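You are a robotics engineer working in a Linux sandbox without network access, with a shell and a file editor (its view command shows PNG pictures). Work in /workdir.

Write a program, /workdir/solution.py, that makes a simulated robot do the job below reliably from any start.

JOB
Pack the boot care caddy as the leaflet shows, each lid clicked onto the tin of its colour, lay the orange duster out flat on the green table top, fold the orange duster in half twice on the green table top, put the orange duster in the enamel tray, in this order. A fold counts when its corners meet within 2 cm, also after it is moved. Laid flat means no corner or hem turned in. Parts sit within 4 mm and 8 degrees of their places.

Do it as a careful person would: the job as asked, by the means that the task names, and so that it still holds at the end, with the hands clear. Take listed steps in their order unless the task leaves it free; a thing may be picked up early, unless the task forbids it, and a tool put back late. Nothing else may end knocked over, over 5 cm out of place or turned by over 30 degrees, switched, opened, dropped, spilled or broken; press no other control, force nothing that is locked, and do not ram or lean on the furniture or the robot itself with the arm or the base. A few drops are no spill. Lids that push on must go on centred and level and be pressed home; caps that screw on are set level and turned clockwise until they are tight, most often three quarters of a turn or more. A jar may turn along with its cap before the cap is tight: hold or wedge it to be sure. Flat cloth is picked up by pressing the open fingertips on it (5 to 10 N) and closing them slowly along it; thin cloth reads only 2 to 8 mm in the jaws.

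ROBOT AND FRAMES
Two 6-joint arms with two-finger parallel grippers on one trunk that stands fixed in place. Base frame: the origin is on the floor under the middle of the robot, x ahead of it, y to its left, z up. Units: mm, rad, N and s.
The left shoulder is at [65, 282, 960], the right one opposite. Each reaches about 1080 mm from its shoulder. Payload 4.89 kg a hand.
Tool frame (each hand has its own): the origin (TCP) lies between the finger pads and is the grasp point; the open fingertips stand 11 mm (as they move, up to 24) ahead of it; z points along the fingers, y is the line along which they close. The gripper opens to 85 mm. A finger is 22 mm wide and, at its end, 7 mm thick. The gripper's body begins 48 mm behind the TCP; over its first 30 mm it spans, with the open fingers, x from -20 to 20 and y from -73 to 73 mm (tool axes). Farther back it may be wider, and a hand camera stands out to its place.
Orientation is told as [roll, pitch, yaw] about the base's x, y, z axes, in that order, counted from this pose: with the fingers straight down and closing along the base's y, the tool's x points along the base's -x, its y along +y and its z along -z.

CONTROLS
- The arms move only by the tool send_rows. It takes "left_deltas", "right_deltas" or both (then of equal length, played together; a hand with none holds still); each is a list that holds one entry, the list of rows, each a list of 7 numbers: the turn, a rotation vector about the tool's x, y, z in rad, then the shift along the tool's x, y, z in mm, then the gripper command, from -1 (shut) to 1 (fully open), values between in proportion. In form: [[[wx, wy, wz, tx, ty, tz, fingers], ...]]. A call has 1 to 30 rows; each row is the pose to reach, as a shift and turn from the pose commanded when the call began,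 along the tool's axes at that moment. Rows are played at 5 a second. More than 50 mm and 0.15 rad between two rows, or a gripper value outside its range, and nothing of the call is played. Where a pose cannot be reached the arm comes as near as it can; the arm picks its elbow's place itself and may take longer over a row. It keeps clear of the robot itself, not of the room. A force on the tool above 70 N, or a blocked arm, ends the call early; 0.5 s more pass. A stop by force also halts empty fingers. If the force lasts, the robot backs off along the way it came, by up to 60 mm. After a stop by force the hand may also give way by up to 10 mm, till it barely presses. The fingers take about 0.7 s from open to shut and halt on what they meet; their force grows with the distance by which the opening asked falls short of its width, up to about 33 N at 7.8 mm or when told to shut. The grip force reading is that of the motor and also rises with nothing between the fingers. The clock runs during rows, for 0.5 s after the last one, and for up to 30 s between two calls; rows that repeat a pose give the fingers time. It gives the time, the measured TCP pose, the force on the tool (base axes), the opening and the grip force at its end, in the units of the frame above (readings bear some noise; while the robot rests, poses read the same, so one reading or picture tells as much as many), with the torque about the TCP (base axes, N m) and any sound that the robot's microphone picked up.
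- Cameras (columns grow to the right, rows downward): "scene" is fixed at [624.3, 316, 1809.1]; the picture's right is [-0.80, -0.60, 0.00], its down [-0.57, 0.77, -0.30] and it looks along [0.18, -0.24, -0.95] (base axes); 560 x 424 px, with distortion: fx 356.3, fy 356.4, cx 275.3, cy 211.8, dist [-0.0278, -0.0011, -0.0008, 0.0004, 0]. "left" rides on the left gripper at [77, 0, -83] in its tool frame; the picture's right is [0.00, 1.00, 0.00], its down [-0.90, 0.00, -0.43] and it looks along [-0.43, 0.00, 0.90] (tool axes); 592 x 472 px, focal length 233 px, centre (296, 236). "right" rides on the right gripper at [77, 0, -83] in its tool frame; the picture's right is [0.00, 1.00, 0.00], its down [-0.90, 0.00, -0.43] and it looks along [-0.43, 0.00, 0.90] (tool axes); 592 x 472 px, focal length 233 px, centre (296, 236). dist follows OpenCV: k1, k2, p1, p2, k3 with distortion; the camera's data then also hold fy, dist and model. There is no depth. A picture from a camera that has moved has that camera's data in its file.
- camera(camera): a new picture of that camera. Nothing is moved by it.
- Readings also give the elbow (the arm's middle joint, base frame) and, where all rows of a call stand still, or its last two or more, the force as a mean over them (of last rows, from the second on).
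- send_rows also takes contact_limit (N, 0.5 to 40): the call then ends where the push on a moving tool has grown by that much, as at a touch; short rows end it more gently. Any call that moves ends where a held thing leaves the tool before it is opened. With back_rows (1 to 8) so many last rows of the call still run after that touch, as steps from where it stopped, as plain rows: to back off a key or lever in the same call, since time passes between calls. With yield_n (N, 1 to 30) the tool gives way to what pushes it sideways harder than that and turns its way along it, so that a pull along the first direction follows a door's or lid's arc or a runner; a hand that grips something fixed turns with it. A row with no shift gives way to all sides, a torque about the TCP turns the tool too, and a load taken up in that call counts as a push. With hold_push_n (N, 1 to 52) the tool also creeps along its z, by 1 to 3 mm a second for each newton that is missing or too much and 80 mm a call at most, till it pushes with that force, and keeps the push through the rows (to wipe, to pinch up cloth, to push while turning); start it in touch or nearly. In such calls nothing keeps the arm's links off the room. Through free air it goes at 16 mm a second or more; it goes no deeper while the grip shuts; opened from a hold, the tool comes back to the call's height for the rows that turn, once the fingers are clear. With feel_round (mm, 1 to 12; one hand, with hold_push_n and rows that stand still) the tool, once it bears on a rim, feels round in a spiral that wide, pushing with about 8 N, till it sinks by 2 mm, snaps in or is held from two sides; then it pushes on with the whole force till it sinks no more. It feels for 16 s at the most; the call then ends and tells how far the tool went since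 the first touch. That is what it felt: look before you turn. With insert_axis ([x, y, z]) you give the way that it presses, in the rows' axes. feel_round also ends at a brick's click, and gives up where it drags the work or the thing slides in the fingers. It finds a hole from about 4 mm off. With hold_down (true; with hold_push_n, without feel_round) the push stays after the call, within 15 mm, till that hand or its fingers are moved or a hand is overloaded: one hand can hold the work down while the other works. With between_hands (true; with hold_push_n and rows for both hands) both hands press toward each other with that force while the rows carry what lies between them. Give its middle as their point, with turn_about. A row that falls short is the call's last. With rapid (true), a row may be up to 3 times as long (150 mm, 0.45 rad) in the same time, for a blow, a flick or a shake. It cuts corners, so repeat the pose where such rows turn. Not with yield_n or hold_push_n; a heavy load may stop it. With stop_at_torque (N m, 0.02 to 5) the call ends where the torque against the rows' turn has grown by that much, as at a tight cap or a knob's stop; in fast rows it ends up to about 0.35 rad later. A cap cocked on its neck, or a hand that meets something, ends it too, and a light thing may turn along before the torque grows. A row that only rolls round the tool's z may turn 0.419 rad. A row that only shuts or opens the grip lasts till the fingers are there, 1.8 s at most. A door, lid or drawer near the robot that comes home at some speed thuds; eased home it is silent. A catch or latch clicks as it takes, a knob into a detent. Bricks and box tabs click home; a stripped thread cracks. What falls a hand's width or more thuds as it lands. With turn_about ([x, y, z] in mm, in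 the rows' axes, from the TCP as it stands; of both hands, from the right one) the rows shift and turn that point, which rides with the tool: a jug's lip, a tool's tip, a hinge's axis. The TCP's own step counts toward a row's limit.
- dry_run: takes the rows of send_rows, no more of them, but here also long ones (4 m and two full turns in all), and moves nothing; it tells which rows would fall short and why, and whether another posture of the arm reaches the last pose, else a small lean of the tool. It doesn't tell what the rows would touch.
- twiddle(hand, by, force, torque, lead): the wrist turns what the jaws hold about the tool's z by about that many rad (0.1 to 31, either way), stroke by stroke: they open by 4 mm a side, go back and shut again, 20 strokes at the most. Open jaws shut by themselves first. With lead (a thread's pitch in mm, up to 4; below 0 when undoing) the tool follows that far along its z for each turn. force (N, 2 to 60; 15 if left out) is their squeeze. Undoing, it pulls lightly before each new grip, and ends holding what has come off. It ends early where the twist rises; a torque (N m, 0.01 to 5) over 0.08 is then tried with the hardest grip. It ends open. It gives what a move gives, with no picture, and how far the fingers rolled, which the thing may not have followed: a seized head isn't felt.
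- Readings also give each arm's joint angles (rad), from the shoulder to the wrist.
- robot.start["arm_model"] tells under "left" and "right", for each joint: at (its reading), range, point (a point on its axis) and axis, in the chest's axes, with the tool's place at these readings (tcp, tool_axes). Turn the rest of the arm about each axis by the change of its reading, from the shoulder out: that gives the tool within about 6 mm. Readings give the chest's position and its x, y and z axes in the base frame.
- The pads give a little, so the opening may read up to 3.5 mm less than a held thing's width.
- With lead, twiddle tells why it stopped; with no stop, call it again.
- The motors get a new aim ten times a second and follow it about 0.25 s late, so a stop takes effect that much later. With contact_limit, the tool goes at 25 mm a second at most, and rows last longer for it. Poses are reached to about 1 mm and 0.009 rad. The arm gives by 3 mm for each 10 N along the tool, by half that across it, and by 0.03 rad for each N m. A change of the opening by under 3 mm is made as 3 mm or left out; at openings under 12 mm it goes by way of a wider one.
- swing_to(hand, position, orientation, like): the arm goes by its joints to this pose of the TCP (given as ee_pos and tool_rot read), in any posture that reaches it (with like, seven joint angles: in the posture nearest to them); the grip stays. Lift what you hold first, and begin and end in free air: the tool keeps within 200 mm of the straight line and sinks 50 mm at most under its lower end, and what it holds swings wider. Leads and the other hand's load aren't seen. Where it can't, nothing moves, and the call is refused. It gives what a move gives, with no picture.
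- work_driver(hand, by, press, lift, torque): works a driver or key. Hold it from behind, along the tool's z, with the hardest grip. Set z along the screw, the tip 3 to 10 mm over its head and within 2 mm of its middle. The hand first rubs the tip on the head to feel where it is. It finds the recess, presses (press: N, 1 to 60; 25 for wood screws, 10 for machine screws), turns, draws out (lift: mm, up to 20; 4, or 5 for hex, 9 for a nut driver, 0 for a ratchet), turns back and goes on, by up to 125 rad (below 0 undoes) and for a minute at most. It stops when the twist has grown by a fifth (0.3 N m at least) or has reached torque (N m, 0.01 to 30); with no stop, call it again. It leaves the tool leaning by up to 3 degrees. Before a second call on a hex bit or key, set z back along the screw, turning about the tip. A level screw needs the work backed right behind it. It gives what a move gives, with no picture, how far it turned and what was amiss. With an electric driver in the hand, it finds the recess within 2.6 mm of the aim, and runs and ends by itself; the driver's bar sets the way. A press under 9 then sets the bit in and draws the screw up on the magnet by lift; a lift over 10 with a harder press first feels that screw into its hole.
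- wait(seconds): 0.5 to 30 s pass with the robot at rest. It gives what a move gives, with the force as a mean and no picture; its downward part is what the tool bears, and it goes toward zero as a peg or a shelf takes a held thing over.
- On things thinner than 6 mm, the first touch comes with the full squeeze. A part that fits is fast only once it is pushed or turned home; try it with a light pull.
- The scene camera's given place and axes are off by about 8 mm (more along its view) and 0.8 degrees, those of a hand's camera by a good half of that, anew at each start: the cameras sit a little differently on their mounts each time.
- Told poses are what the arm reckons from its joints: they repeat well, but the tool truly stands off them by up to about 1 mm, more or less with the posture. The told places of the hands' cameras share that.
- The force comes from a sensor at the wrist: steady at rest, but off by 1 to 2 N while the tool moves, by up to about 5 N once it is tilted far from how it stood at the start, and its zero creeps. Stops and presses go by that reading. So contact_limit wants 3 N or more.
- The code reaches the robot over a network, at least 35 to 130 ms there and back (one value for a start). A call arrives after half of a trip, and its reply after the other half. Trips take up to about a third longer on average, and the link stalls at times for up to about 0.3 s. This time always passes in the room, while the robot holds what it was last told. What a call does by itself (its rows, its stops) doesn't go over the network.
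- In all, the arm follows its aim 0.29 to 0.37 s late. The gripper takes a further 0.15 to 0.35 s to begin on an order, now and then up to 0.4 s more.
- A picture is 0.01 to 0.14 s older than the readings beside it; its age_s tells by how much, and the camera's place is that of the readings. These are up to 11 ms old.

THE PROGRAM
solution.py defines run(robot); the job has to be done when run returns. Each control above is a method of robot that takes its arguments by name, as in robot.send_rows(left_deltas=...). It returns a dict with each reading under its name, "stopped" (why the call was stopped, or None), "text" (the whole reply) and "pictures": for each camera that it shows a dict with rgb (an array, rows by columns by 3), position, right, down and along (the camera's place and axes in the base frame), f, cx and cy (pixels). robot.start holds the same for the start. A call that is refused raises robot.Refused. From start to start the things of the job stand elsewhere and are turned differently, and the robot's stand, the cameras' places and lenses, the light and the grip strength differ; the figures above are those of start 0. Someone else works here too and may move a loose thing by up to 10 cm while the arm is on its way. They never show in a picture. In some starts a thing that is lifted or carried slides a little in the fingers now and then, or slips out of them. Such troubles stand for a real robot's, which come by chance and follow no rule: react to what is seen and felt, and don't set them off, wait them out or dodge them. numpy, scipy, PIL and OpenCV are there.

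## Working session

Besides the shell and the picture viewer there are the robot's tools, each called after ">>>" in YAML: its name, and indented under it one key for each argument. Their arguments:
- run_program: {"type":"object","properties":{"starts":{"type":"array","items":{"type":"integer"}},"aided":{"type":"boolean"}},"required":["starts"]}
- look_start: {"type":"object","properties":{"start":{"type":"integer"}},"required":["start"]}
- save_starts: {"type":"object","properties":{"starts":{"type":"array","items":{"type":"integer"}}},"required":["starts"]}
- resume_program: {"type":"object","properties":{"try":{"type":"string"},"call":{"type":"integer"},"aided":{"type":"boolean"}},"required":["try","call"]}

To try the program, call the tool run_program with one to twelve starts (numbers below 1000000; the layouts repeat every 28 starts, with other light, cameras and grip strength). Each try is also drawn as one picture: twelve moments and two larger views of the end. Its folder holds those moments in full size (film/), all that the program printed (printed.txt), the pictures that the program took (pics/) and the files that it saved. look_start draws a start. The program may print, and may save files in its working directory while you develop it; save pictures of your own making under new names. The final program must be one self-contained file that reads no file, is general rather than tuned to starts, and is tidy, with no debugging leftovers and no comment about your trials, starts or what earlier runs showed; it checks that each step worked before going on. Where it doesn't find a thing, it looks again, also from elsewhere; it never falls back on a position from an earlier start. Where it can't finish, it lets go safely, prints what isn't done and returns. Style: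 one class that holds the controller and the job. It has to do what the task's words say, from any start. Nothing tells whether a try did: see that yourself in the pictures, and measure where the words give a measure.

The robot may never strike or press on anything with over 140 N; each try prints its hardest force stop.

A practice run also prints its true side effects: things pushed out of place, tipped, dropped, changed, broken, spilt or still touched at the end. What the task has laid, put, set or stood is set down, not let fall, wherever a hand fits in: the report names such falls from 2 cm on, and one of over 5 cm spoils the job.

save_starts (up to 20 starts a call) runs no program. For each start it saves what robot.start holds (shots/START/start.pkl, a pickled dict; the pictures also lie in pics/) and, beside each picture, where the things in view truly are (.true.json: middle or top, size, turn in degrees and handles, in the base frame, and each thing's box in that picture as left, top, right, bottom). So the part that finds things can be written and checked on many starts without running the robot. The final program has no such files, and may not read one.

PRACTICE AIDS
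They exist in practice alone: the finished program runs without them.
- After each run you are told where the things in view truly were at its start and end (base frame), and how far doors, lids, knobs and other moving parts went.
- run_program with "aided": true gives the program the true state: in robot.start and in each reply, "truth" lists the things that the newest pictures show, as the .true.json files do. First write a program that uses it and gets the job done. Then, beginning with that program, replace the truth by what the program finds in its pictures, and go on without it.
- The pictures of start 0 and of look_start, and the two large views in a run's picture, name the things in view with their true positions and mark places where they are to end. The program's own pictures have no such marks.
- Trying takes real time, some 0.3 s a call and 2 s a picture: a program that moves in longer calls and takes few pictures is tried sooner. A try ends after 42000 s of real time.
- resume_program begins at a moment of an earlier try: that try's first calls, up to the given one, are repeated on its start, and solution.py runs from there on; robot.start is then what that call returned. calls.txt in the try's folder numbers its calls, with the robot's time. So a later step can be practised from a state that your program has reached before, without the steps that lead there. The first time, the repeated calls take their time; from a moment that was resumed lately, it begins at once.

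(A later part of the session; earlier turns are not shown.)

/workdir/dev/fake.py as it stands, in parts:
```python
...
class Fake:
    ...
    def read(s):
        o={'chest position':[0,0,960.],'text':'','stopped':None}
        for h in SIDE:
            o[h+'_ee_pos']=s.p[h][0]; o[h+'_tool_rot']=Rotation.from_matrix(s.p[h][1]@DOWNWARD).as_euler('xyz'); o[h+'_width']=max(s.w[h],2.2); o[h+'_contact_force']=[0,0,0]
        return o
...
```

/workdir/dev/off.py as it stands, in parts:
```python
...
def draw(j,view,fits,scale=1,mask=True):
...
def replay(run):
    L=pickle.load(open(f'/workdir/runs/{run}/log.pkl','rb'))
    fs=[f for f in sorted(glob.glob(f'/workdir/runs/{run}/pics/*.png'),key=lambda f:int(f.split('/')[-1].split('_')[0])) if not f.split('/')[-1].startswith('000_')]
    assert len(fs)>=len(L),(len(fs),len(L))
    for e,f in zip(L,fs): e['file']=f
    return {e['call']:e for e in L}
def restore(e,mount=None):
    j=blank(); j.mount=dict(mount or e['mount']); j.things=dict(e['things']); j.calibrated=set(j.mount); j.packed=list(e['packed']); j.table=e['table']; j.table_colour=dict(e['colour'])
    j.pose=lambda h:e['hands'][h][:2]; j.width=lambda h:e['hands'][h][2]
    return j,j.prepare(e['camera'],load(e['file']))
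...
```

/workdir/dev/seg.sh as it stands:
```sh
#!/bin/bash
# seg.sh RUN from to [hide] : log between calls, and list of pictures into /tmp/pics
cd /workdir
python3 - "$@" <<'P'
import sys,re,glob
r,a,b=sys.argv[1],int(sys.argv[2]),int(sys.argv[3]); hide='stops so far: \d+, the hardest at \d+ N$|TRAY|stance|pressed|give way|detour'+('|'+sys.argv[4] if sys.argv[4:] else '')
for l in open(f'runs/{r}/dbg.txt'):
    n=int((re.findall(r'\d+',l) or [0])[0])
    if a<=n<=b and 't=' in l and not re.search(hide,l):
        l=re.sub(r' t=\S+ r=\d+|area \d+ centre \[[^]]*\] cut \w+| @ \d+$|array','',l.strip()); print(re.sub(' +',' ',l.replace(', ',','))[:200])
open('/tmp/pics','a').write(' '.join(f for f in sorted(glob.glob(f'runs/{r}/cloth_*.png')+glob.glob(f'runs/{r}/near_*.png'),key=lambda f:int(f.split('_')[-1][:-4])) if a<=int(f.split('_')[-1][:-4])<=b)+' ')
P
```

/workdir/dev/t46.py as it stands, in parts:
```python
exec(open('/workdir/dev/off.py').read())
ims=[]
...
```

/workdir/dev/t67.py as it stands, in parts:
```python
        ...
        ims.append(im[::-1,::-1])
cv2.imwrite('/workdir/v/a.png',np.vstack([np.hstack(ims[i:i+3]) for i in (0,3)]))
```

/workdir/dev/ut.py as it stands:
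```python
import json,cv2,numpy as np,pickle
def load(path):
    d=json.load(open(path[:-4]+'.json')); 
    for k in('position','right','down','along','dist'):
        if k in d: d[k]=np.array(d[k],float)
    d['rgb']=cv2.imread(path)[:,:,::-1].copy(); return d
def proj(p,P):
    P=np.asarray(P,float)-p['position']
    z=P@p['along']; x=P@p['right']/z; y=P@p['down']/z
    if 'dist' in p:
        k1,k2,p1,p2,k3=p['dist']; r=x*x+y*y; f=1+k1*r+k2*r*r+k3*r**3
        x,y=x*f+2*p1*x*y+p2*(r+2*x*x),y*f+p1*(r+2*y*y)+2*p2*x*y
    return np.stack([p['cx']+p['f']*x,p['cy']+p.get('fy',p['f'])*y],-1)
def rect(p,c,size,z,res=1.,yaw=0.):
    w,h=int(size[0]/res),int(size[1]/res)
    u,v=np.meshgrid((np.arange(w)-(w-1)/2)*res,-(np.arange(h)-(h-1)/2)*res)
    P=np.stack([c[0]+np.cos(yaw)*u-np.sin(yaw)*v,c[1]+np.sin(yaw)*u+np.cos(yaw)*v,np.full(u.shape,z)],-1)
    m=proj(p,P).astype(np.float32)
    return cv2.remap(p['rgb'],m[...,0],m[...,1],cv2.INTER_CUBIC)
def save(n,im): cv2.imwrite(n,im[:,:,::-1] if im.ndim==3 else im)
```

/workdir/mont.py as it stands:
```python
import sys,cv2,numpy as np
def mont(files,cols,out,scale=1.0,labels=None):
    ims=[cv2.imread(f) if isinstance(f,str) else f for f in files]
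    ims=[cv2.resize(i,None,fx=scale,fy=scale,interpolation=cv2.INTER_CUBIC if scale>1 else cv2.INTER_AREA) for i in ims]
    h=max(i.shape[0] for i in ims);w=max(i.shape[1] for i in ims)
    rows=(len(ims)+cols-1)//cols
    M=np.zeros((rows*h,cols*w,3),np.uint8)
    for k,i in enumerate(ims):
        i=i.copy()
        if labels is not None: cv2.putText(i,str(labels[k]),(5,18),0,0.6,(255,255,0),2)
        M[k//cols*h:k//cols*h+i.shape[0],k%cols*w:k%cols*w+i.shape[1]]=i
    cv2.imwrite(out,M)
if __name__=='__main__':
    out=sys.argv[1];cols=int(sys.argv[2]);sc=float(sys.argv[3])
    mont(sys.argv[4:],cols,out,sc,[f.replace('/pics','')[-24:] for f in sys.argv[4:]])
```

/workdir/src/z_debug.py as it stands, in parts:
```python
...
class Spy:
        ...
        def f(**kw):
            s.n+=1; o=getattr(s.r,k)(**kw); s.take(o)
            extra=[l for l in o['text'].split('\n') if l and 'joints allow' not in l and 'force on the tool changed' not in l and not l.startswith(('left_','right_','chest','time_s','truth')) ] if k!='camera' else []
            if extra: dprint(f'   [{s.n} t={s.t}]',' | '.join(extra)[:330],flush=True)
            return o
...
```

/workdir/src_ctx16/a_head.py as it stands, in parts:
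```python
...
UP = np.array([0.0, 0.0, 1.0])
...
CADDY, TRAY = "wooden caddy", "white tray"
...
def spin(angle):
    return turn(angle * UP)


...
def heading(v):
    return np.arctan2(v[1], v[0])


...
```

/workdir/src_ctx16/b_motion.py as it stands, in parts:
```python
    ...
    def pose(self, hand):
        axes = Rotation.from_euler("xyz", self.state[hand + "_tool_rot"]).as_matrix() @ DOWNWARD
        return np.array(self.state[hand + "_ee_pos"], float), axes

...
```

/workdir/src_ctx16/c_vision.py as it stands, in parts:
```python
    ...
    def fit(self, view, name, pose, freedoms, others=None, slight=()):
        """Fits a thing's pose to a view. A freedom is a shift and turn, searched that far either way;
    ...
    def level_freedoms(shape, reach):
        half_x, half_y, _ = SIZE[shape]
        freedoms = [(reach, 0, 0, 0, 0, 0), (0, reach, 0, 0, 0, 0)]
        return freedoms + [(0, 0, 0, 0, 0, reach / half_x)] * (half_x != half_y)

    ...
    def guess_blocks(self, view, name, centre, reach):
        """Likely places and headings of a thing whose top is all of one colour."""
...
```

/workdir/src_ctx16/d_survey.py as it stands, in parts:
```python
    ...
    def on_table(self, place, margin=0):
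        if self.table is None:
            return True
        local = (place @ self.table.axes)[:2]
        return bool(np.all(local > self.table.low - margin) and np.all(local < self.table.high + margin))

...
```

```bash
cd /workdir; for r in runs/094_start*; do echo $r; grep -h "TRAY" $r/dbg.txt | sed "s/t=[^ ]* r=[0-9]*//; s/  */ /g" | cut -c1-90; done | head -110; grep -n "def fit" -A62 src/c_vision.py | sed -n 1,110p; cat dev/off.py
```

```text
runs/094_start400
155 TRAY 0.23 0.97 1.00 [ 725. -296. 739.] 85 [721.0, -296.0, 752.0] -94.0
155 TRAY 0.39 0.79 1.00 [ 729.8 -289.6 733.4] 175 [721.0, -296.0, 752.0] -94.0
157 TRAY 0.23 0.97 1.00 [ 724.1 -300.5 738.6] 85 [721.0, -296.0, 752.0] -94.0
159 TRAY 0.18 0.96 1.00 [ 720.7 -293.5 738.2] 85 [721.0, -296.0, 752.0] -94.0
159 TRAY 0.20 0.96 1.00 [ 721.2 -297.4 740.5] 85 [721.0, -296.0, 752.0] -94.0
368 TRAY 0.13 1.00 1.00 [ 721.4 -297.6 740.8] 85 [721.0, -296.0, 752.0] -94.0
368 TRAY 0.38 0.75 1.00 [ 719.5 -290.7 735.8] 175 [721.0, -296.0, 752.0] -94.0
runs/094_start401
154 TRAY 0.16 0.98 1.00 [ 739.3 -312. 733.8] 101 [737.0, -313.0, 752.0] -79.0
154 TRAY 0.34 0.76 1.00 [ 746. -310.4 749.5] -169 [737.0, -313.0, 752.0] -79.0
156 TRAY 0.21 0.98 1.00 [ 738.9 -315.3 733.2] 101 [737.0, -313.0, 752.0] -79.0
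158 TRAY 0.14 0.97 1.00 [ 736. -310.8 733.1] 101 [737.0, -313.0, 752.0] -79.0
158 TRAY 0.15 0.98 1.00 [ 736.7 -313.4 740.5] 101 [737.0, -313.0, 752.0] -79.0
484 TRAY 0.12 1.00 1.00 [ 736.7 -313.4 740.6] 101 [737.0, -313.0, 752.0] -79.0
484 TRAY 0.38 0.75 1.00 [ 733.6 -306.9 733.9] -169 [737.0, -313.0, 752.0] -79.0
runs/094_start403
151 TRAY 0.16 0.99 1.00 [ 740.3 -315.3 737.6] 81 [739.0, -307.0, 752.0] -99.0
151 TRAY 0.46 0.76 1.00 [ 744.3 -321.5 736.6] 171 [739.0, -307.0, 752.0] -99.0
153 TRAY 0.24 0.98 1.00 [ 733. -310.6 736.6] 81 [739.0, -307.0, 752.0] -99.0
155 TRAY 0.19 0.99 1.00 [ 745.7 -307.9 736.4] 81 [739.0, -307.0, 752.0] -99.0
155 TRAY 0.16 0.99 1.00 [ 738.8 -307.6 740.5] 81 [739.0, -307.0, 752.0] -99.0
341 TRAY 0.12 1.00 1.00 [ 739.2 -307.8 740.4] 81 [739.0, -307.0, 752.0] -99.0
341 TRAY 0.37 0.75 1.00 [ 744.7 -302.1 736. ] 171 [739.0, -307.0, 752.0] -99.0
runs/094_start405
 79 STRAY red tin 0 1 tilt 90 z 8.0 in caddy [-24.3 87.9 25. ]
131 STRAY red tin 0 1 tilt 180 z 0.0 in caddy [-181.5 116.8 17. ]
292 TRAY 0.15 1.00 1.00 [ 726.4 -246.4 736.6] 88 [727.0, -242.0, 752.0] -91.0
292 TRAY 0.37 0.76 1.00 [ 730.9 -239.9 731.4] 179 [727.0, -242.0, 752.0] -91.0
294 TRAY 0.12 1.00 1.00 [ 722.8 -242.4 735.4] 88 [727.0, -242.0, 752.0] -91.0
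296 TRAY 0.13 1.00 1.00 [ 730.4 -244. 735.5] 89 [727.0, -242.0, 752.0] -91.0
296 TRAY 0.13 1.00 1.00 [ 726.8 -242.2 740.8] 88 [727.0, -242.0, 752.0] -91.0
633 TRAY 0.12 1.00 1.00 [ 726.4 -242. 740.8] 88 [727.0, -242.0, 752.0] -91.0
633 TRAY 0.41 0.75 1.00 [ 723.9 -235.2 735.7] 179 [727.0, -242.0, 752.0] -91.0
runs/094_start407
179 TRAY 0.23 0.90 1.00 [ 746.4 -313.7 744.6] 92 [747.0, -314.0, 752.0] -87.0
179 TRAY 0.37 0.76 1.00 [ 750.6 -306.7 739. ] -178 [747.0, -314.0, 752.0] -87.0
181 TRAY 0.30 0.91 1.00 [ 748.1 -314.4 744.2] 92 [747.0, -314.0, 752.0] -87.0
183 TRAY 0.24 0.89 1.00 [ 744.6 -314.2 743.8] 92 [747.0, -314.0, 752.0] -87.0
183 TRAY 0.23 0.90 1.00 [ 746.2 -314.9 740.6] 92 [747.0, -314.0, 752.0] -87.0
391 TRAY 0.12 1.00 1.00 [ 746.2 -314.6 740.9] 92 [747.0, -314.0, 752.0] -87.0
391 TRAY 0.48 0.74 1.00 [ 751.1 -320.2 738.4] -178 [747.0, -314.0, 752.0] -87.0
runs/094_start408
149 TRAY 0.12 1.00 1.00 [923.8 226.9 740.8] 7 [923.0, 227.0, 752.0] 7.0
149 TRAY 0.52 0.65 1.00 [926.2 220.6 746.3] 97 [923.0, 227.0, 752.0] 7.0
466 TRAY 0.13 1.00 1.00 [924.6 227.5 740.3] 7 [924.0, 227.0, 752.0] 7.0
466 TRAY 0.53 0.64 1.00 [927.5 233.8 743. ] 97 [924.0, 227.0, 752.0] 7.0
runs/094_start410
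158 TRAY 0.10 1.00 1.00 [ 729.2 -316.3 736.6] 102 [731.0, -315.0, 752.0] -78.0
158 TRAY 0.51 0.65 1.00 [ 735.1 -320.4 736. ] -168 [731.0, -315.0, 752.0] -78.0
160 TRAY 0.13 1.00 1.00 [ 729.9 -313.7 736.2] 102 [731.0, -315.0, 752.0] -78.0
162 TRAY 0.11 1.00 1.00 [ 731.7 -318. 736. ] 102 [731.0, -315.0, 752.0] -78.0
162 TRAY 0.11 1.00 1.00 [ 731.4 -315.6 740.5] 102 [731.0, -315.0, 752.0] -78.0
434 TRAY 0.11 1.00 1.00 [ 731.5 -315.7 740.3] 102 [731.0, -315.0, 752.0] -78.0
434 TRAY 0.36 0.75 1.00 [ 728.3 -309.3 733.4] -168 [731.0, -315.0, 752.0] -78.0
runs/094_start412
165 TRAY 0.13 1.00 1.00 [ 709.8 -321.1 736.8] 92 [713.0, -315.0, 752.0] -88.0
165 TRAY 0.50 0.73 1.00 [ 714.8 -326.7 734.6] -178 [713.0, -315.0, 752.0] -88.0
167 TRAY 0.11 1.00 1.00 [ 706.1 -315.9 736.2] 92 [713.0, -315.0, 752.0] -88.0
169 TRAY 0.16 1.00 1.00 [ 716.7 -318.6 735.8] 92 [713.0, -315.0, 752.0] -88.0
169 TRAY 0.13 1.00 1.00 [ 711.6 -315.7 740.8] 92 [713.0, -315.0, 752.0] -88.0
439 TRAY 0.13 1.00 1.00 [ 711.5 -315.8 740.8] 92 [713.0, -315.0, 752.0] -88.0
439 TRAY 0.49 0.70 1.00 [ 716.4 -321.7 738.1] -178 [713.0, -315.0, 752.0] -88.0
runs/094_start414
157 STRAY black tin 0 1 tilt 0 z 0.0 in caddy [-20.9 216.5 17. ]
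163 STRAY black tin 0 1 tilt 0 z 0.0 in caddy [-20.9 216.5 17. ]
169 STRAY black tin 0 1 tilt 0 z 0.0 in caddy [-20.9 216.5 17. ]
175 STRAY black tin 0 1 tilt 0 z 0.0 in caddy [-20.9 216.5 17. ]
181 STRAY black tin 0 1 tilt 0 z 0.0 in caddy [-20.9 216.5 17. ]
187 STRAY black tin 0 1 tilt 0 z 0.0 in caddy [-20.9 216.5 17. ]
193 STRAY black tin 0 1 tilt 0 z 0.0 in caddy [-20.9 216.5 17. ]
199 STRAY black tin 0 1 tilt 0 z 0.0 in caddy [-20.9 216.5 17. ]
205 STRAY black tin 0 1 tilt 0 z 0.0 in caddy [-20.9 216.5 17. ]
runs/094_start416
152 TRAY 0.50 0.78 1.00 [ 739.4 -319.8 728.8] 81 [732.0, -331.0, 752.0] -99.0
152 TRAY 0.41 0.74 1.00 [ 726.5 -318.5 743.9] 171 [732.0, -331.0, 752.0] -99.0
154 TRAY 0.31 1.00 1.00 [ 738.2 -318.2 734.8] 171 [732.0, -331.0, 752.0] -99.0
156 TRAY 0.43 0.77 1.00 [ 730.9 -327.2 744.4] 171 [732.0, -331.0, 752.0] -99.0
156 TRAY 0.39 0.78 1.00 [ 738. -319.7 734.5] 171 [732.0, -331.0, 752.0] -99.0
368 TRAY 0.51 0.89 1.00 [ 739.6 -337.7 733.6] 81 [732.0, -331.0, 752.0] -99.0
368 TRAY 0.37 0.75 1.00 [ 736.6 -320.5 734.9] 171 [732.0, -331.0, 752.0] -99.0
runs/094_start418
152 TRAY 0.27 0.88 1.00 [956.8 315. 740.7] -1 [957.0, 314.0, 752.0] 0.0
152 TRAY 0.50 0.71 1.00 [959. 321.1 744.7] 90 [957.0, 314.0, 752.0] 0.0
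426 TRAY 0.14 1.00 1.00 [956.6 315.3 740.9] -0 [957.0, 314.0, 752.0] 0.0
426 TRAY 0.42 0.74 1.00 [965. 318.7 736. ] 90 [957.0, 314.0, 752.0] 0.0
runs/094_start419
188 TRAY 0.11 1.00 1.00 [ 727.8 -391.8 740.1] 90 [725.0, -390.0, 752.0] -91.0
188 TRAY 0.42 0.77 1.00 [ 733. -396.6 740.7] 180 [725.0, -390.0, 752.0] -91.0
190 TRAY 0.13 1.00 1.00 [ 723.9 -393.5 739.6] 90 [725.0, -390.0, 752.0] -91.0
192 TRAY 0.11 1.00 1.00 [ 727. -387.6 739.7] 90 [725.0, -390.0, 752.0] -91.0
192 TRAY 0.10 1.00 1.00 [ 724.8 -390.1 740.4] 90 [725.0, -390.0, 752.0] -91.0
395 TRAY 0.12 1.00 1.00 [ 724.8 -390.1 740.4] 90 [725.0, -391.0, 752.0] -91.0
395 TRAY 0.42 0.75 1.00 [ 719.8 -395.1 740.4] 180 [725.0, -391.0, 752.0] -91.0
107:    def fit(self, view, name, pose, freedoms, others=None, slight=()):
108-        """Fits a thing's pose to a view. A freedom is a shift and turn, searched that far either way;
109-        the slight ones are only refined."""
110-        position, axes = pose
111-        searched, freedoms = len(freedoms), np.array([*freedoms, *slight], float)
112-        for reach in (None, None, 3.0, 2.0, 2.0):
113-            local, tangents, signs = outline(name, (view.eye - position) @ axes)
114-            shown = self.in_sight(view, position + local @ axes.T, others or {})
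115-            if shown.sum() < (35 if name == CADDY else 14):
116-                return None
117-            local, tangents, signs = local[shown], tangents[shown], signs[shown]
118-            arms = local @ axes.T
119-            pixels = self.project(view, position + arms)
120-            along = unit(self.project(view, position + arms + tangents @ axes.T) - pixels)
121-            normals = np.stack([-along[:, 1], along[:, 0]], 1)
122-            motions = np.array([freedom[:3] + np.cross(freedom[3:], arms) for freedom in freedoms])
123-            if reach is None:
124-                trials = np.array(list(itertools.product(np.linspace(-1, 1, 9), repeat=searched)))
125-                moved = self.project(view, position + arms + np.tensordot(trials, motions[:searched], 1))
126-                merit = np.sqrt(ramp(self.contrast(view, moved, normals, signs), 0.02, 0.3)).mean(1)
127-                change = trials[np.argmax(merit - 0.004 * (trials ** 2).sum(1))] @ freedoms[:searched]
128-                freedoms = freedoms / 2.5
129-            else:
130-                steps = np.arange(-reach - 0.5, reach + 0.75, 0.5)
131-                profile = self.contrast(view, pixels + steps[:, None, None] * normals, normals, signs)
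132-                peak = (profile[1:-1] >= profile[:-2]) & (profile[1:-1] > profile[2:])
133-                best = 1 + np.argmax(peak * profile[1:-1] * np.exp(-(steps[1:-1, None] / reach) ** 2), 0)
134-                before, top, after = (profile[best + k, np.arange(len(best))] for k in (-1, 0, 1))
135-                offsets = steps[best] + np.clip(0.25 * (after - before) / (2 * top - before - after + 1e-9), -1, 1)
136-                trust = ramp(top, 0.025, 0.12) * peak.any(0)
137-                rates = np.sum((self.project(view, position + arms + motions) - pixels) * normals, -1).T
138-                amounts = np.zeros(len(freedoms))
139-                for _ in range(6):
140-                    weights = trust / (1 + ((offsets - rates @ amounts) / 0.6) ** 2)
141-                    amounts = np.linalg.solve(rates.T * weights @ rates + 0.02 * np.eye(len(amounts)),
142-                                              rates.T * weights @ offsets)
143-                change = amounts @ freedoms
144-            position, axes = position + change[:3], turn(change[3:]) @ axes
145-        errors = abs(offsets - rates @ amounts)
146-        agree = ramp(top, 0.025, 0.06) * peak.any(0) * ramp(errors, 1.6, 0.8)
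147-        return SimpleNamespace(pose=(position, axes), support=agree.mean(), shown=shown.mean(), view=view,
148-                               local=local, normals=normals, pixels=pixels + offsets[:, None] * normals,
149-                               trust=trust, error=np.mean(np.minimum(errors, 2) * trust + 1 - trust))
150-
151-    @staticmethod
152-    def level_freedoms(shape, reach):
153-        half_x, half_y, _ = SIZE[shape]
154-        freedoms = [(reach, 0, 0, 0, 0, 0), (0, reach, 0, 0, 0, 0)]
155-        return freedoms + [(0, 0, 0, 0, 0, reach / half_x)] * (half_x != half_y)
156-
157-    def colour_match(self, view, name, pose, others):
158-        """How well the colours where a thing is thought to be are its own."""
159-        colour, shape = name.split()
160-        eye = (view.eye - pose[0]) @ pose[1]
161-        if shape == "caddy":
162-            patches = [("orange", stretch((-120, -12, 26), (120, -12, 26), 20)[0])]
163-        elif shape == "lid":
164-            patches = [(colour, np.concatenate([circle(radius, 12, 12)[0] for radius in (6, 12, 25)]))]
165-        elif shape == "tin":
166-            patches = [(colour.replace("green", "pale"), np.concatenate([circle(r, 34, 12)[0] for r in (7, 16)]))]
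167-        elif shape == "brush":
168-            patches = [(colour, np.concatenate([side[0] for side in rectangle(42, 7, 34, 7)]))]
169-        else:
import sys,json,pickle,glob,time,numpy as np,cv2
sys.path.insert(0,'/workdir/dev'); sys.path.insert(0,'/workdir')
from ut import load
from mont import mont
np.set_printoptions(precision=2,suppress=True,linewidth=200)
src=''.join(open(f).read() for f in sorted(glob.glob('/workdir/src/[a-y]_*.py')))
exec(compile(src,'sol','exec'),globals())
NAMES={'boot care caddy':'wooden caddy','black polish tin':'black tin','red polish tin':'red tin','green polish tin':'green tin','black tin lid':'black lid','red tin lid':'red lid','green tin lid':'green lid','black shoe brush':'black brush','yellow shoe brush':'yellow brush','leather oil bottle':'oil bottle'}
def truth(s):
    T={}
    for c in ['scene','left','right']:
        for t in json.load(open(f'/workdir/shots/{s}/pics/000_{c}.true.json'))['things']: T[NAMES.get(t['name'],t['name'])]=t
    return T
CAM=np.array([[0,1,0],[-0.9024,0,-0.4309],[-0.4309,0,0.9024]]).T
def blank():
    j=Job.__new__(Job); j.table_colour={}; j.mount={}; j.things={}; j.table=None; j.calibrated=set(); j.dbg_hand=lambda *a:None; j.dbg_caddy=lambda *a:None; j.packed=[]; j.packer='left'; j.state={'chest position':[0,0,960.]}; return j
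def getview(j,path,width=85):
    p=load(path); cam=path[:-4].split('_')[-1]
    A=np.array([p['right'],p['down'],p['along']]).T; R=A@CAM.T; pos=p['position']-R@LENS
    j.pose=lambda h:(pos,R); j.width=lambda h:width
    return j.prepare(cam,p)
def draw(j,view,fits,scale=1,mask=True):
    im=np.ascontiguousarray(np.asarray(view.lens['rgb'])[:,:,::-1]); im=cv2.resize(im,None,fx=scale,fy=scale,interpolation=cv2.INTER_CUBIC)
    if mask:
        cs,_=cv2.findContours(cv2.resize((view.free<.5).astype(np.uint8),None,fx=scale,fy=scale),cv2.RETR_LIST,cv2.CHAIN_APPROX_SIMPLE); cv2.drawContours(im,cs,-1,(255,0,255),1)
    for n,f in fits.items():
        if f is None: continue
        px=(j.project(view,f.pose[0]+f.local@f.pose[1].T)+.5)*scale-.5
        for q in px: cv2.circle(im,tuple(np.round(q*16).astype(int)),8,(255,255,0),-1,cv2.LINE_AA,4)
        cv2.putText(im,f'{n} {f.support:.2f}',tuple((px.mean(0)+[-30,-15*scale]).astype(int)),0,.4,(0,0,255),1)
    return im
def replay(run):
    L=pickle.load(open(f'/workdir/runs/{run}/log.pkl','rb'))
    fs=[f for f in sorted(glob.glob(f'/workdir/runs/{run}/pics/*.png'),key=lambda f:int(f.split('/')[-1].split('_')[0])) if not f.split('/')[-1].startswith('000_')]
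    assert len(fs)>=len(L),(len(fs),len(L))
    for e,f in zip(L,fs): e['file']=f
    return {e['call']:e for e in L}
def restore(e,mount=None):
    j=blank(); j.mount=dict(mount or e['mount']); j.things=dict(e['things']); j.calibrated=set(j.mount); j.packed=list(e['packed']); j.table=e['table']; j.table_colour=dict(e['colour'])
    j.pose=lambda h:e['hands'][h][:2]; j.width=lambda h:e['hands'][h][2]
    return j,j.prepare(e['camera'],load(e['file']))
def tpose(t,n):
    return np.array(t['centre'])-UP*SIZE[shape_of(n)][2]/2,spin(np.radians(t['yaw']))
```

```bash
cd /workdir; cat > dev/t76.py <<'E'
exec(open('/workdir/dev/off.py').read())
L=replay('094_start416')
ims=[]
for c in [c for c in L if 150<=c<=157 and L[c]['camera']=='right']:
    e=L[c]; m={k:v for k,v in e['mount'].items() if k=='left'}
    j,v=restore(e,m); j.dbg_tray=lambda f:None
    g=[g for g in j.guess_blocks(v,TRAY,(732,-331,740),330) if j.on_table(g[1],-60)]
    print(c,[(round(a,2),b,round(np.degrees(y))) for a,b,y in g[:2]])
    _,place,yaw=g[0]
    for q in (0,np.pi/2):
        for dz in (0,-7,7):
            t=time.time(); f=j.fit(v,TRAY,(place+UP*dz,spin(yaw+q)),j.level_freedoms('tray',10),slight=[(0,0,25,0,0,0)])
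            print('  ',round(np.degrees(yaw+q)),dz,'%.2f %.2f'%(f.error,f.support),f.pose[0],round(np.degrees(heading(f.pose[1][:,0])),1),'%.3f'%(time.time()-t))
            if dz==0 and c<153: ims.append(draw(j,v,{'tray':f},2))
cv2.imwrite('/workdir/v/a.png',np.hstack([i[100:800,250:950] for i in ims]))
E
python3 dev/t76.py; grep -n '"tray"' src/*.py | cut -c1-200
```

```text
152 [(np.float32(0.81), array([ 732., -326.,  740.]), 82)]
   82 0 0.51 0.77 [ 739.34 -319.77  728.86] 81.2 0.016
   82 -7 0.58 0.77 [ 736.37 -331.52  731.03] 81.1 0.012
   82 7 0.11 1.00 [ 728.4  -325.25  747.51] 81.3 0.010
   172 0 0.41 0.74 [ 726.48 -318.52  743.88] 171.2 0.011
   172 -7 0.34 0.79 [ 733.63 -315.1   731.85] 171.3 0.012
   172 7 0.41 0.74 [ 726.51 -318.54  743.83] 171.3 0.011
154 [(np.float32(0.81), array([ 737., -326.,  740.]), 82)]
   82 0 0.57 0.50 [ 733.97 -323.65  739.63] 81.3 0.011
   82 -7 0.51 0.82 [ 741.91 -335.32  731.5 ] 81.3 0.011
   82 7 0.11 1.00 [ 735.8  -325.62  746.76] 81.3 0.011
   172 0 0.32 1.00 [ 738.18 -318.19  734.78] 171.3 0.011
   172 -7 0.31 1.00 [ 738.18 -318.19  734.77] 171.3 0.011
   172 7 0.53 0.71 [ 739.29 -332.17  744.9 ] 171.2 0.011
156 [(np.float32(0.82), array([ 727., -331.,  740.]), 82)]
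   82 0 0.54 0.50 [ 724.01 -328.62  740.06] 81.3 0.012
   82 -7 0.46 0.78 [ 721.5  -323.49  731.37] 81.3 0.012
   82 7 0.14 1.00 [ 726.2  -333.07  747.3 ] 81.3 0.012
   172 0 0.43 0.77 [ 730.9  -327.25  744.4 ] 171.3 0.011
   172 -7 0.35 0.75 [ 725.19 -341.17  734.87] 171.3 0.013
   172 7 0.43 0.73 [ 723.51 -326.1   744.48] 171.3 0.012
src/a_head.py:20:        "brush": (48, 14, 34), "bottle": (14, 14, 75), "tray": (100, 95, 25), "top": (300, 260, 30)}
src/a_head.py:139:    elif shape == "tray":
src/f_cloth.py:75:        fit = self.fit(view, TRAY, pose, self.level_freedoms("tray", 10), slight=[(0, 0, 25, 0, 0, 0)])
src/f_cloth.py:112:        return (abs((places - position[:2]) @ axes[:2, :2]) - SIZE["tray"][:2]).max(-1)
```

View /workdir/v/a.png

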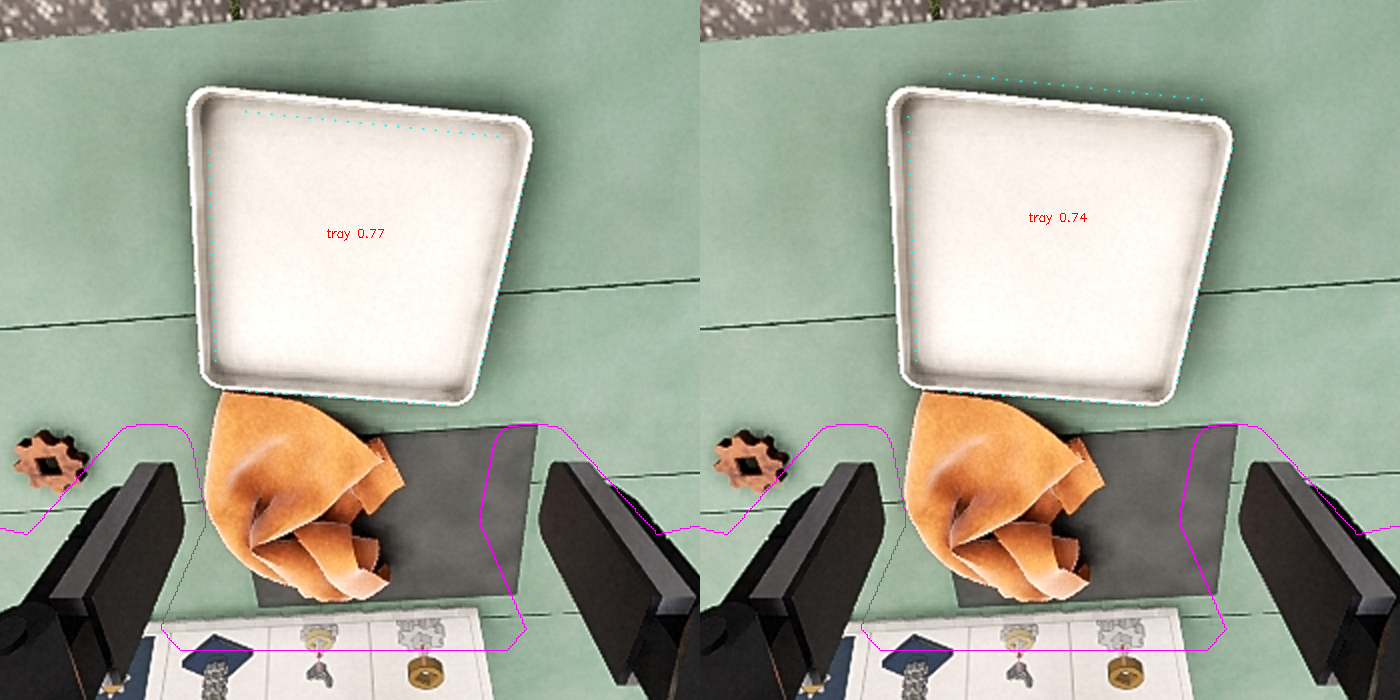

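```bash
cd /workdir; grep -n "def look_at" -A40 src/*.py | cut -d- -f3- | cut -c1-170; sed -n 100,162p src/d_survey.py; grep -n "def prepare_bench" -A45 src/f_cloth.py; cat src/y_run.py
```

```text
src/d_survey.py:6:    def look_at(self, hand, target, distance, twist=0.0, opening=None):
        """Takes a picture of a place from above, with the hand twisted so far from the arm's heading."""
        bearing = self.posture(hand, (target, tool_axes(0)))[1]
        outward = spin(bearing)[:, 1]
        for lean in np.radians(np.arange(0, 60, 4)):
            axes = turn(-lean * outward) @ tool_axes(bearing + twist)
            pose = target - axes @ (distance * np.array([-0.17, 0, 0.985]) + LENS), axes
            pose = raised(pose, max(TABLE + 135 - pose[0][2], 0))
            if self.reaches(hand, pose, 5):
                break
        while self.table and self.room(pose, 85, {}) < 25:
            pose = pose[0] - 10 * self.table.axes[:, 1], pose[1]
        self.travel(hand, pose, TABLE + 135, opening=opening, settle=2)
        return self.look(hand)

    def bare_table(self, views, places):
        """Where any of the views shows the green of the table."""
        bare = np.zeros(places.shape[:2], bool)
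        for view in views:
            tone, shown = self.plan_view(view, places, TABLE)
            green = shown & (self.likeness(tone, "table") > 0.8)
            bare |= ndimage.binary_opening(green, iterations=2)
        return bare

    def map_table(self, views):
        """Finds the table top as a rectangle, its second axis pointing to the back, where the caddy stands."""
        places = self.grid((700, 0), 900, 5)
        labels, count = ndimage.label(ndimage.binary_closing(self.bare_table(views, places), iterations=2))
        if not count:
            return
        spots = places[labels == 1 + np.argmax(np.bincount(labels.ravel())[1:])]
        _, (first, second), degrees = cv2.minAreaRect(spots.astype(np.float32))
        axes = spin(np.radians(degrees + 90 * (second > first)))
        middle = np.median(spots, 0)
        behind = self.things[CADDY][0][:2] - middle if CADDY in self.things else middle
        axes = axes @ spin(np.pi * (behind @ axes[:2, 1] < 0))
        low, high = np.percentile(spots @ axes[:2, :2], (0.05, 99.95), axis=0)
        if CADDY in self.things:
            low[1] = np.percentile(spots @ axes[:2, 1], 0.7)
            high[1] = low[1] + TABLE_DEPTH
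        self.table = SimpleNamespace(axes=axes, low=low, high=high, back=high[1])
                    break
            fit, self.mount[hand] = max(fits, key=lambda pair: pair[0].merit, default=(None, np.zeros(6)))
            self.aim(view)
            if fit and fit.merit > 0.68:
                self.things[CADDY] = fit.pose
                return view
        return None

    def table_spots(self):
        """Places from which the table within the arms' reach can be searched."""
        spots = [at((x, y), TABLE) for y in range(-600, 700, 200) for x in range(350, 1000, 200)]
        return [spot for spot in spots if self.on_table(spot, 30)]

    def survey(self):
        """Finds the table, the caddy and its parts, and calibrates the camera of the hand that packs."""
        views = [self.prepare(camera, picture) for camera, picture in self.state["pictures"].items()]
        self.map_table(views)
        first = self.find_caddy(views)
        if first is None:
            return False
        hand = self.packer = "left" if self.things[CADDY][0][1] > 0 else "right"
        self.park(OTHER[hand])
        views.append(first)
        self.map_table(views)
        along, backward = self.table.axes[:, 0], self.table.axes[:, 1]
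        caddy = self.things[CADDY][0]
        front = caddy + backward * (self.table.low[1] + 150 - caddy @ backward)
        inward = along * np.sign((self.table.low[0] + self.table.high[0]) / 2 - caddy @ along)
        for shift, twist in ((0, 1.4), (230, 0.0), (100, -1.4)):
            views.append(self.look_at(hand, front + shift * inward, 270, twist))
        self.map_table(views)
        own = [view for view in views if view.camera == hand]
        for _ in range(2):
            sightings = []
            for view in own:
                self.aim(view)
                sightings += self.detect(view, [CADDY, *SEATS], front + 100 * inward + 80 * backward, 400).items()
            self.calibrate(hand, [(name, fit) for name, fit in sightings
                                  if shape_of(name) in ("caddy", "lid", "tin") and fit.merit > 0.65])
        for name, fit in sorted(sightings, key=lambda sighting: sighting[1].merit * sighting[1].shown):
            self.things[name] = fit.pose
        for name in SEATS:
            if name not in self.things:
                self.search(name)
        return True

    def update(self, view, centre, reach, wanted):
        """Brings the places of the loose parts up to date from a view; tells whether it shows the wanted one."""
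        found = self.detect(view, [name for name in SEATS if name not in self.packed], centre, reach)
        for name, fit in found.items():
            if fit.shown > 0.7 if name == wanted else fit.shown > 0.9 and fit.merit > 0.75:
                self.things[name] = fit.pose
        return wanted in found and found[wanted].shown > 0.7

    def search(self, name):
        """Looks over the table for a part, beginning where it or the caddy was last seen."""
        last = self.things.pop(name, self.things[CADDY])[0]
        spots = sorted(self.table_spots(), key=lambda spot: np.linalg.norm(spot - last))
        for spot in [at(last, TABLE)] + spots[:8]:
            if self.update(self.look_at(self.packer, spot, 270, opening=85), spot, 300, name):
                return True
        return False

244:    def prepare_bench(self):
245-        """Finds the tray and the duster, and clears a place to work."""
246-        self.park(self.packer)
247-        views = [self.look("scene")]
248-        views.append(self.see_tray(views))
249-        self.duster = self.spot_duster(views)
250-        self.park(OTHER[self.packer])
251-        if self.choose_bench() < 14:
252-            self.make_room()
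253-            self.choose_bench()
254-
255-    # ---------------------------------------------------------------- handling cloth
256-
257-    def tip(self, hand):
258-        """Where a hand's fingertips are when they are shut."""
259-        position, axes = self.pose(hand)
260-        return position + fingertip(0) * axes[:, 2]
261-
262-    def leaned(self, hand, tip, axes):
263-        """The tool's pose with its shut fingertips at a place, leaning outward or inward as far as the arm needs."""
264-        outward = np.cross(unit((tip - self.shoulder(hand)) * (1, 1, 0)), UP)
265-        pose = tip - fingertip(0) * axes[:, 2], axes
266-        reach = self.posture(hand, pose)[0]
267-        lean, wanted = 0.0, np.clip(reach, 178, 806)
268-        for change in 0.6 / 2 ** np.arange(9) if reach != wanted else ():
269-            lean += change if reach > wanted else -change
270-            tool = turn(lean * outward) @ axes
271-            pose = tip - fingertip(0) * tool[:, 2], tool
272-            reach = self.posture(hand, pose)[0]
273-        return pose
274-
275-    def sweep(self, *stations, step=35.0, opening=None, settle=0, **options):
276-        """Leads the fingertips of one hand or both through stations: {hand: (place, yaw, lean)}."""
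277-        now = {}
278-        for hand in stations[0]:
279-            lean, yaw = split(self.pose(hand)[1])
280-            place, goal = stations[0][hand][:2]
281-            likely = self.posture(hand, self.pose(hand))[2] - self.posture(hand, (place, tool_axes(goal)))[2]
282-            now[hand] = self.tip(hand), goal - likely - wrap(goal - yaw - likely), lean
283-        dense = {hand: [] for hand in now}
284-        for start, goal in zip((now,) + stations, stations):
285-            for hand, share in itertools.product(now, np.linspace(0, 1, 240)):
286-                tip, yaw, lean = (a + share * (b - a) for a, b in zip(start[hand], goal[hand]))
287-                dense[hand].append(self.leaned(hand, tip, turn(lean) @ tool_axes(yaw)))
288-        effort = np.max([[max(np.linalg.norm(b[0] - a[0]) / step, np.linalg.norm(b[1] - a[1]) / 0.17)
289-                          for a, b in zip(poses, poses[1:])] for poses in dense.values()], 0).cumsum()

    # ---------------------------------------------------------------- the job

    def run(self):
        steps = ["pack the caddy", "lay the duster flat", "fold it once", "fold it again", "put it in the tray"]
        done = 0
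        try:
            if self.survey() and all(self.pack(name) for name in SEATS):
                done = 1 + self.finish_duster()
            self.put_down()
            for hand in SIDE:
                self.park(hand)
        except (RuntimeError, self.robot.Refused) as trouble:
            print("Stopped:", trouble)
        print("Not done: " + ", ".join(steps[done:]) if steps[done:] else "The job is done.")


def run(robot):
    Job(robot).run()
```

```bash
cd /workdir; rm -f /tmp/pics; dev/seg.sh 094_start418 360 430 "glided|present" 2>/dev/null | cut -c1-170;  dev/seg.sh 094_start408 410 470 "glided|present|clasp" 2>/dev/null | cut -c1-170
```

```text
362 CLOTH open 0.98 top 748.0 [[382,410,741],[676,414,743],[681,121,727],[388,124,723]]
362 clasp {'left': ([400.6,133.5]),'right': ([669.6,136.3])} {'left': 1.15,'right': 1.25} 44
371 clasped left tip [400.8 133.4 741.2] F [-0.4 -0.3 2.7] w 1.6 | right tip [669.5 136.6 741.4] F [-1.3 -0.8 1.3] w 2.0 |
375 CLOTH open 0.6 top 819.0 [[389,167,741],[683,172,741],[682,268,818],[387,264,819]]
376 CLOTH open 0.6 top 819.0 [[389,167,741],[683,172,741],[682,268,818],[387,264,819]]
376 shifts [([ 0.4,55.9]),([-11.7, 61.9])]
383 CLOTH open 0.52 top 755.0 [[386,163,741],[683,173,741],[677,168,742],[383,168,743]]
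383 frame 91.2 154 311 area 50.4 fill 0.948 [90. 90. 78. 90.] 479
383 ROUND done 2 open 0.52 top 15.0 pairs [ 6. 8. 291. 294. 297. 300.]
393 CLOTH open 0.52 top 755.0 [[453,445,741],[463,148,741],[458,154,742],[459,448,743]]
393 frame 91.7 310 155 area 50.8 fill 0.948 [90. 83. 87. 88.] 406
393 ROUND done 2 open 0.52 top 15.0 pairs [ 7. 8. 291. 294. 297. 300.]
403 CLOTH open 0.52 top 753.0 [[456,411,741],[459,117,729],[453,121,735],[462,414,743]]
403 clasp {'left': ([470.5,132.8]),'right': ([588.6,136.3])} {'left': 0.9499999999999997,'right': 1.25} 44
412 clasped left tip [471.5 133.2 744.2] F [-0.1 1.4 9. ] w 2.8 | right tip [588.6 136.9 741.7] F [-1.1 -0.6 3.2] w 2.8 |
416 CLOTH open 0.3 top 822.0 [[458,183,745],[458,263,819],[453,267,816],[465,180,741]]
417 CLOTH open 0.3 top 822.0 [[458,183,745],[458,263,819],[453,267,816],[465,180,741]]
417 shifts [([ 5.1,70.3]),([-15.8, 72.3])]
424 CLOTH open 0.27 top 763.0 [[459,174,743],[452,174,743],[447,182,745],[466,170,741]]
424 frame 82.7 153 166 area 26.4 fill 0.934 [85. 87. 85. 95.] 408
424 ROUND done 3 open 0.27 top 23.0 pairs [ 7. 8. 10. 15. 15. 23.]
415 CLOTH open 0.59 top 825.0 [[382,109,745],[675,133,741],[659,211,825],[368,213,817]]
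416 CLOTH open 0.59 top 825.0 [[382,109,745],[675,133,741],[659,211,825],[368,213,817]]
416 shifts [([13.2,48.9]),([ 9.6,75. ])]
423 CLOTH open 0.51 top 750.0 [[382,108,744],[675,133,741],[674,132,743],[384,110,746]]
423 frame 94.8 151 307 area 49.7 fill 0.962 [89. 92. 84. 88.] 452
423 ROUND done 2 open 0.51 top 10.0 pairs [ 2. 3. 291. 292. 293. 294.]
433 CLOTH open 0.52 top 750.0 [[430,392,745],[443,98,741],[442,99,742],[434,390,745]]
433 frame 92.3 306 150 area 49.5 fill 0.969 [92. 87. 84. 89.] 393
433 ROUND done 2 open 0.52 top 10.0 pairs [ 2. 4. 291. 292. 293. 294.]
443 CLOTH open 0.51 top 749.0 [[442,360,745],[444,73,722],[442,71,728],[445,358,746]]
456 CLOTH open 0.32 top 823.0 [[464,114,742],[445,219,809],[445,217,811],[465,118,741]]
457 CLOTH open 0.32 top 823.0 [[464,114,742],[445,219,809],[445,217,811],[465,118,741]]
457 shifts [([19. ,56.1]),([23.7,61.3])]
464 CLOTH open 0.26 top 767.0 [[464,114,742],[465,124,746],[465,123,752],[465,118,741]]
464 frame 92.8 151 155 area 25.0 fill 0.961 [90. 89. 86. 95.] 369
464 ROUND done 3 open 0.26 top 27.0 pairs [ 4. 6. 8. 11. 12. 13.]
```

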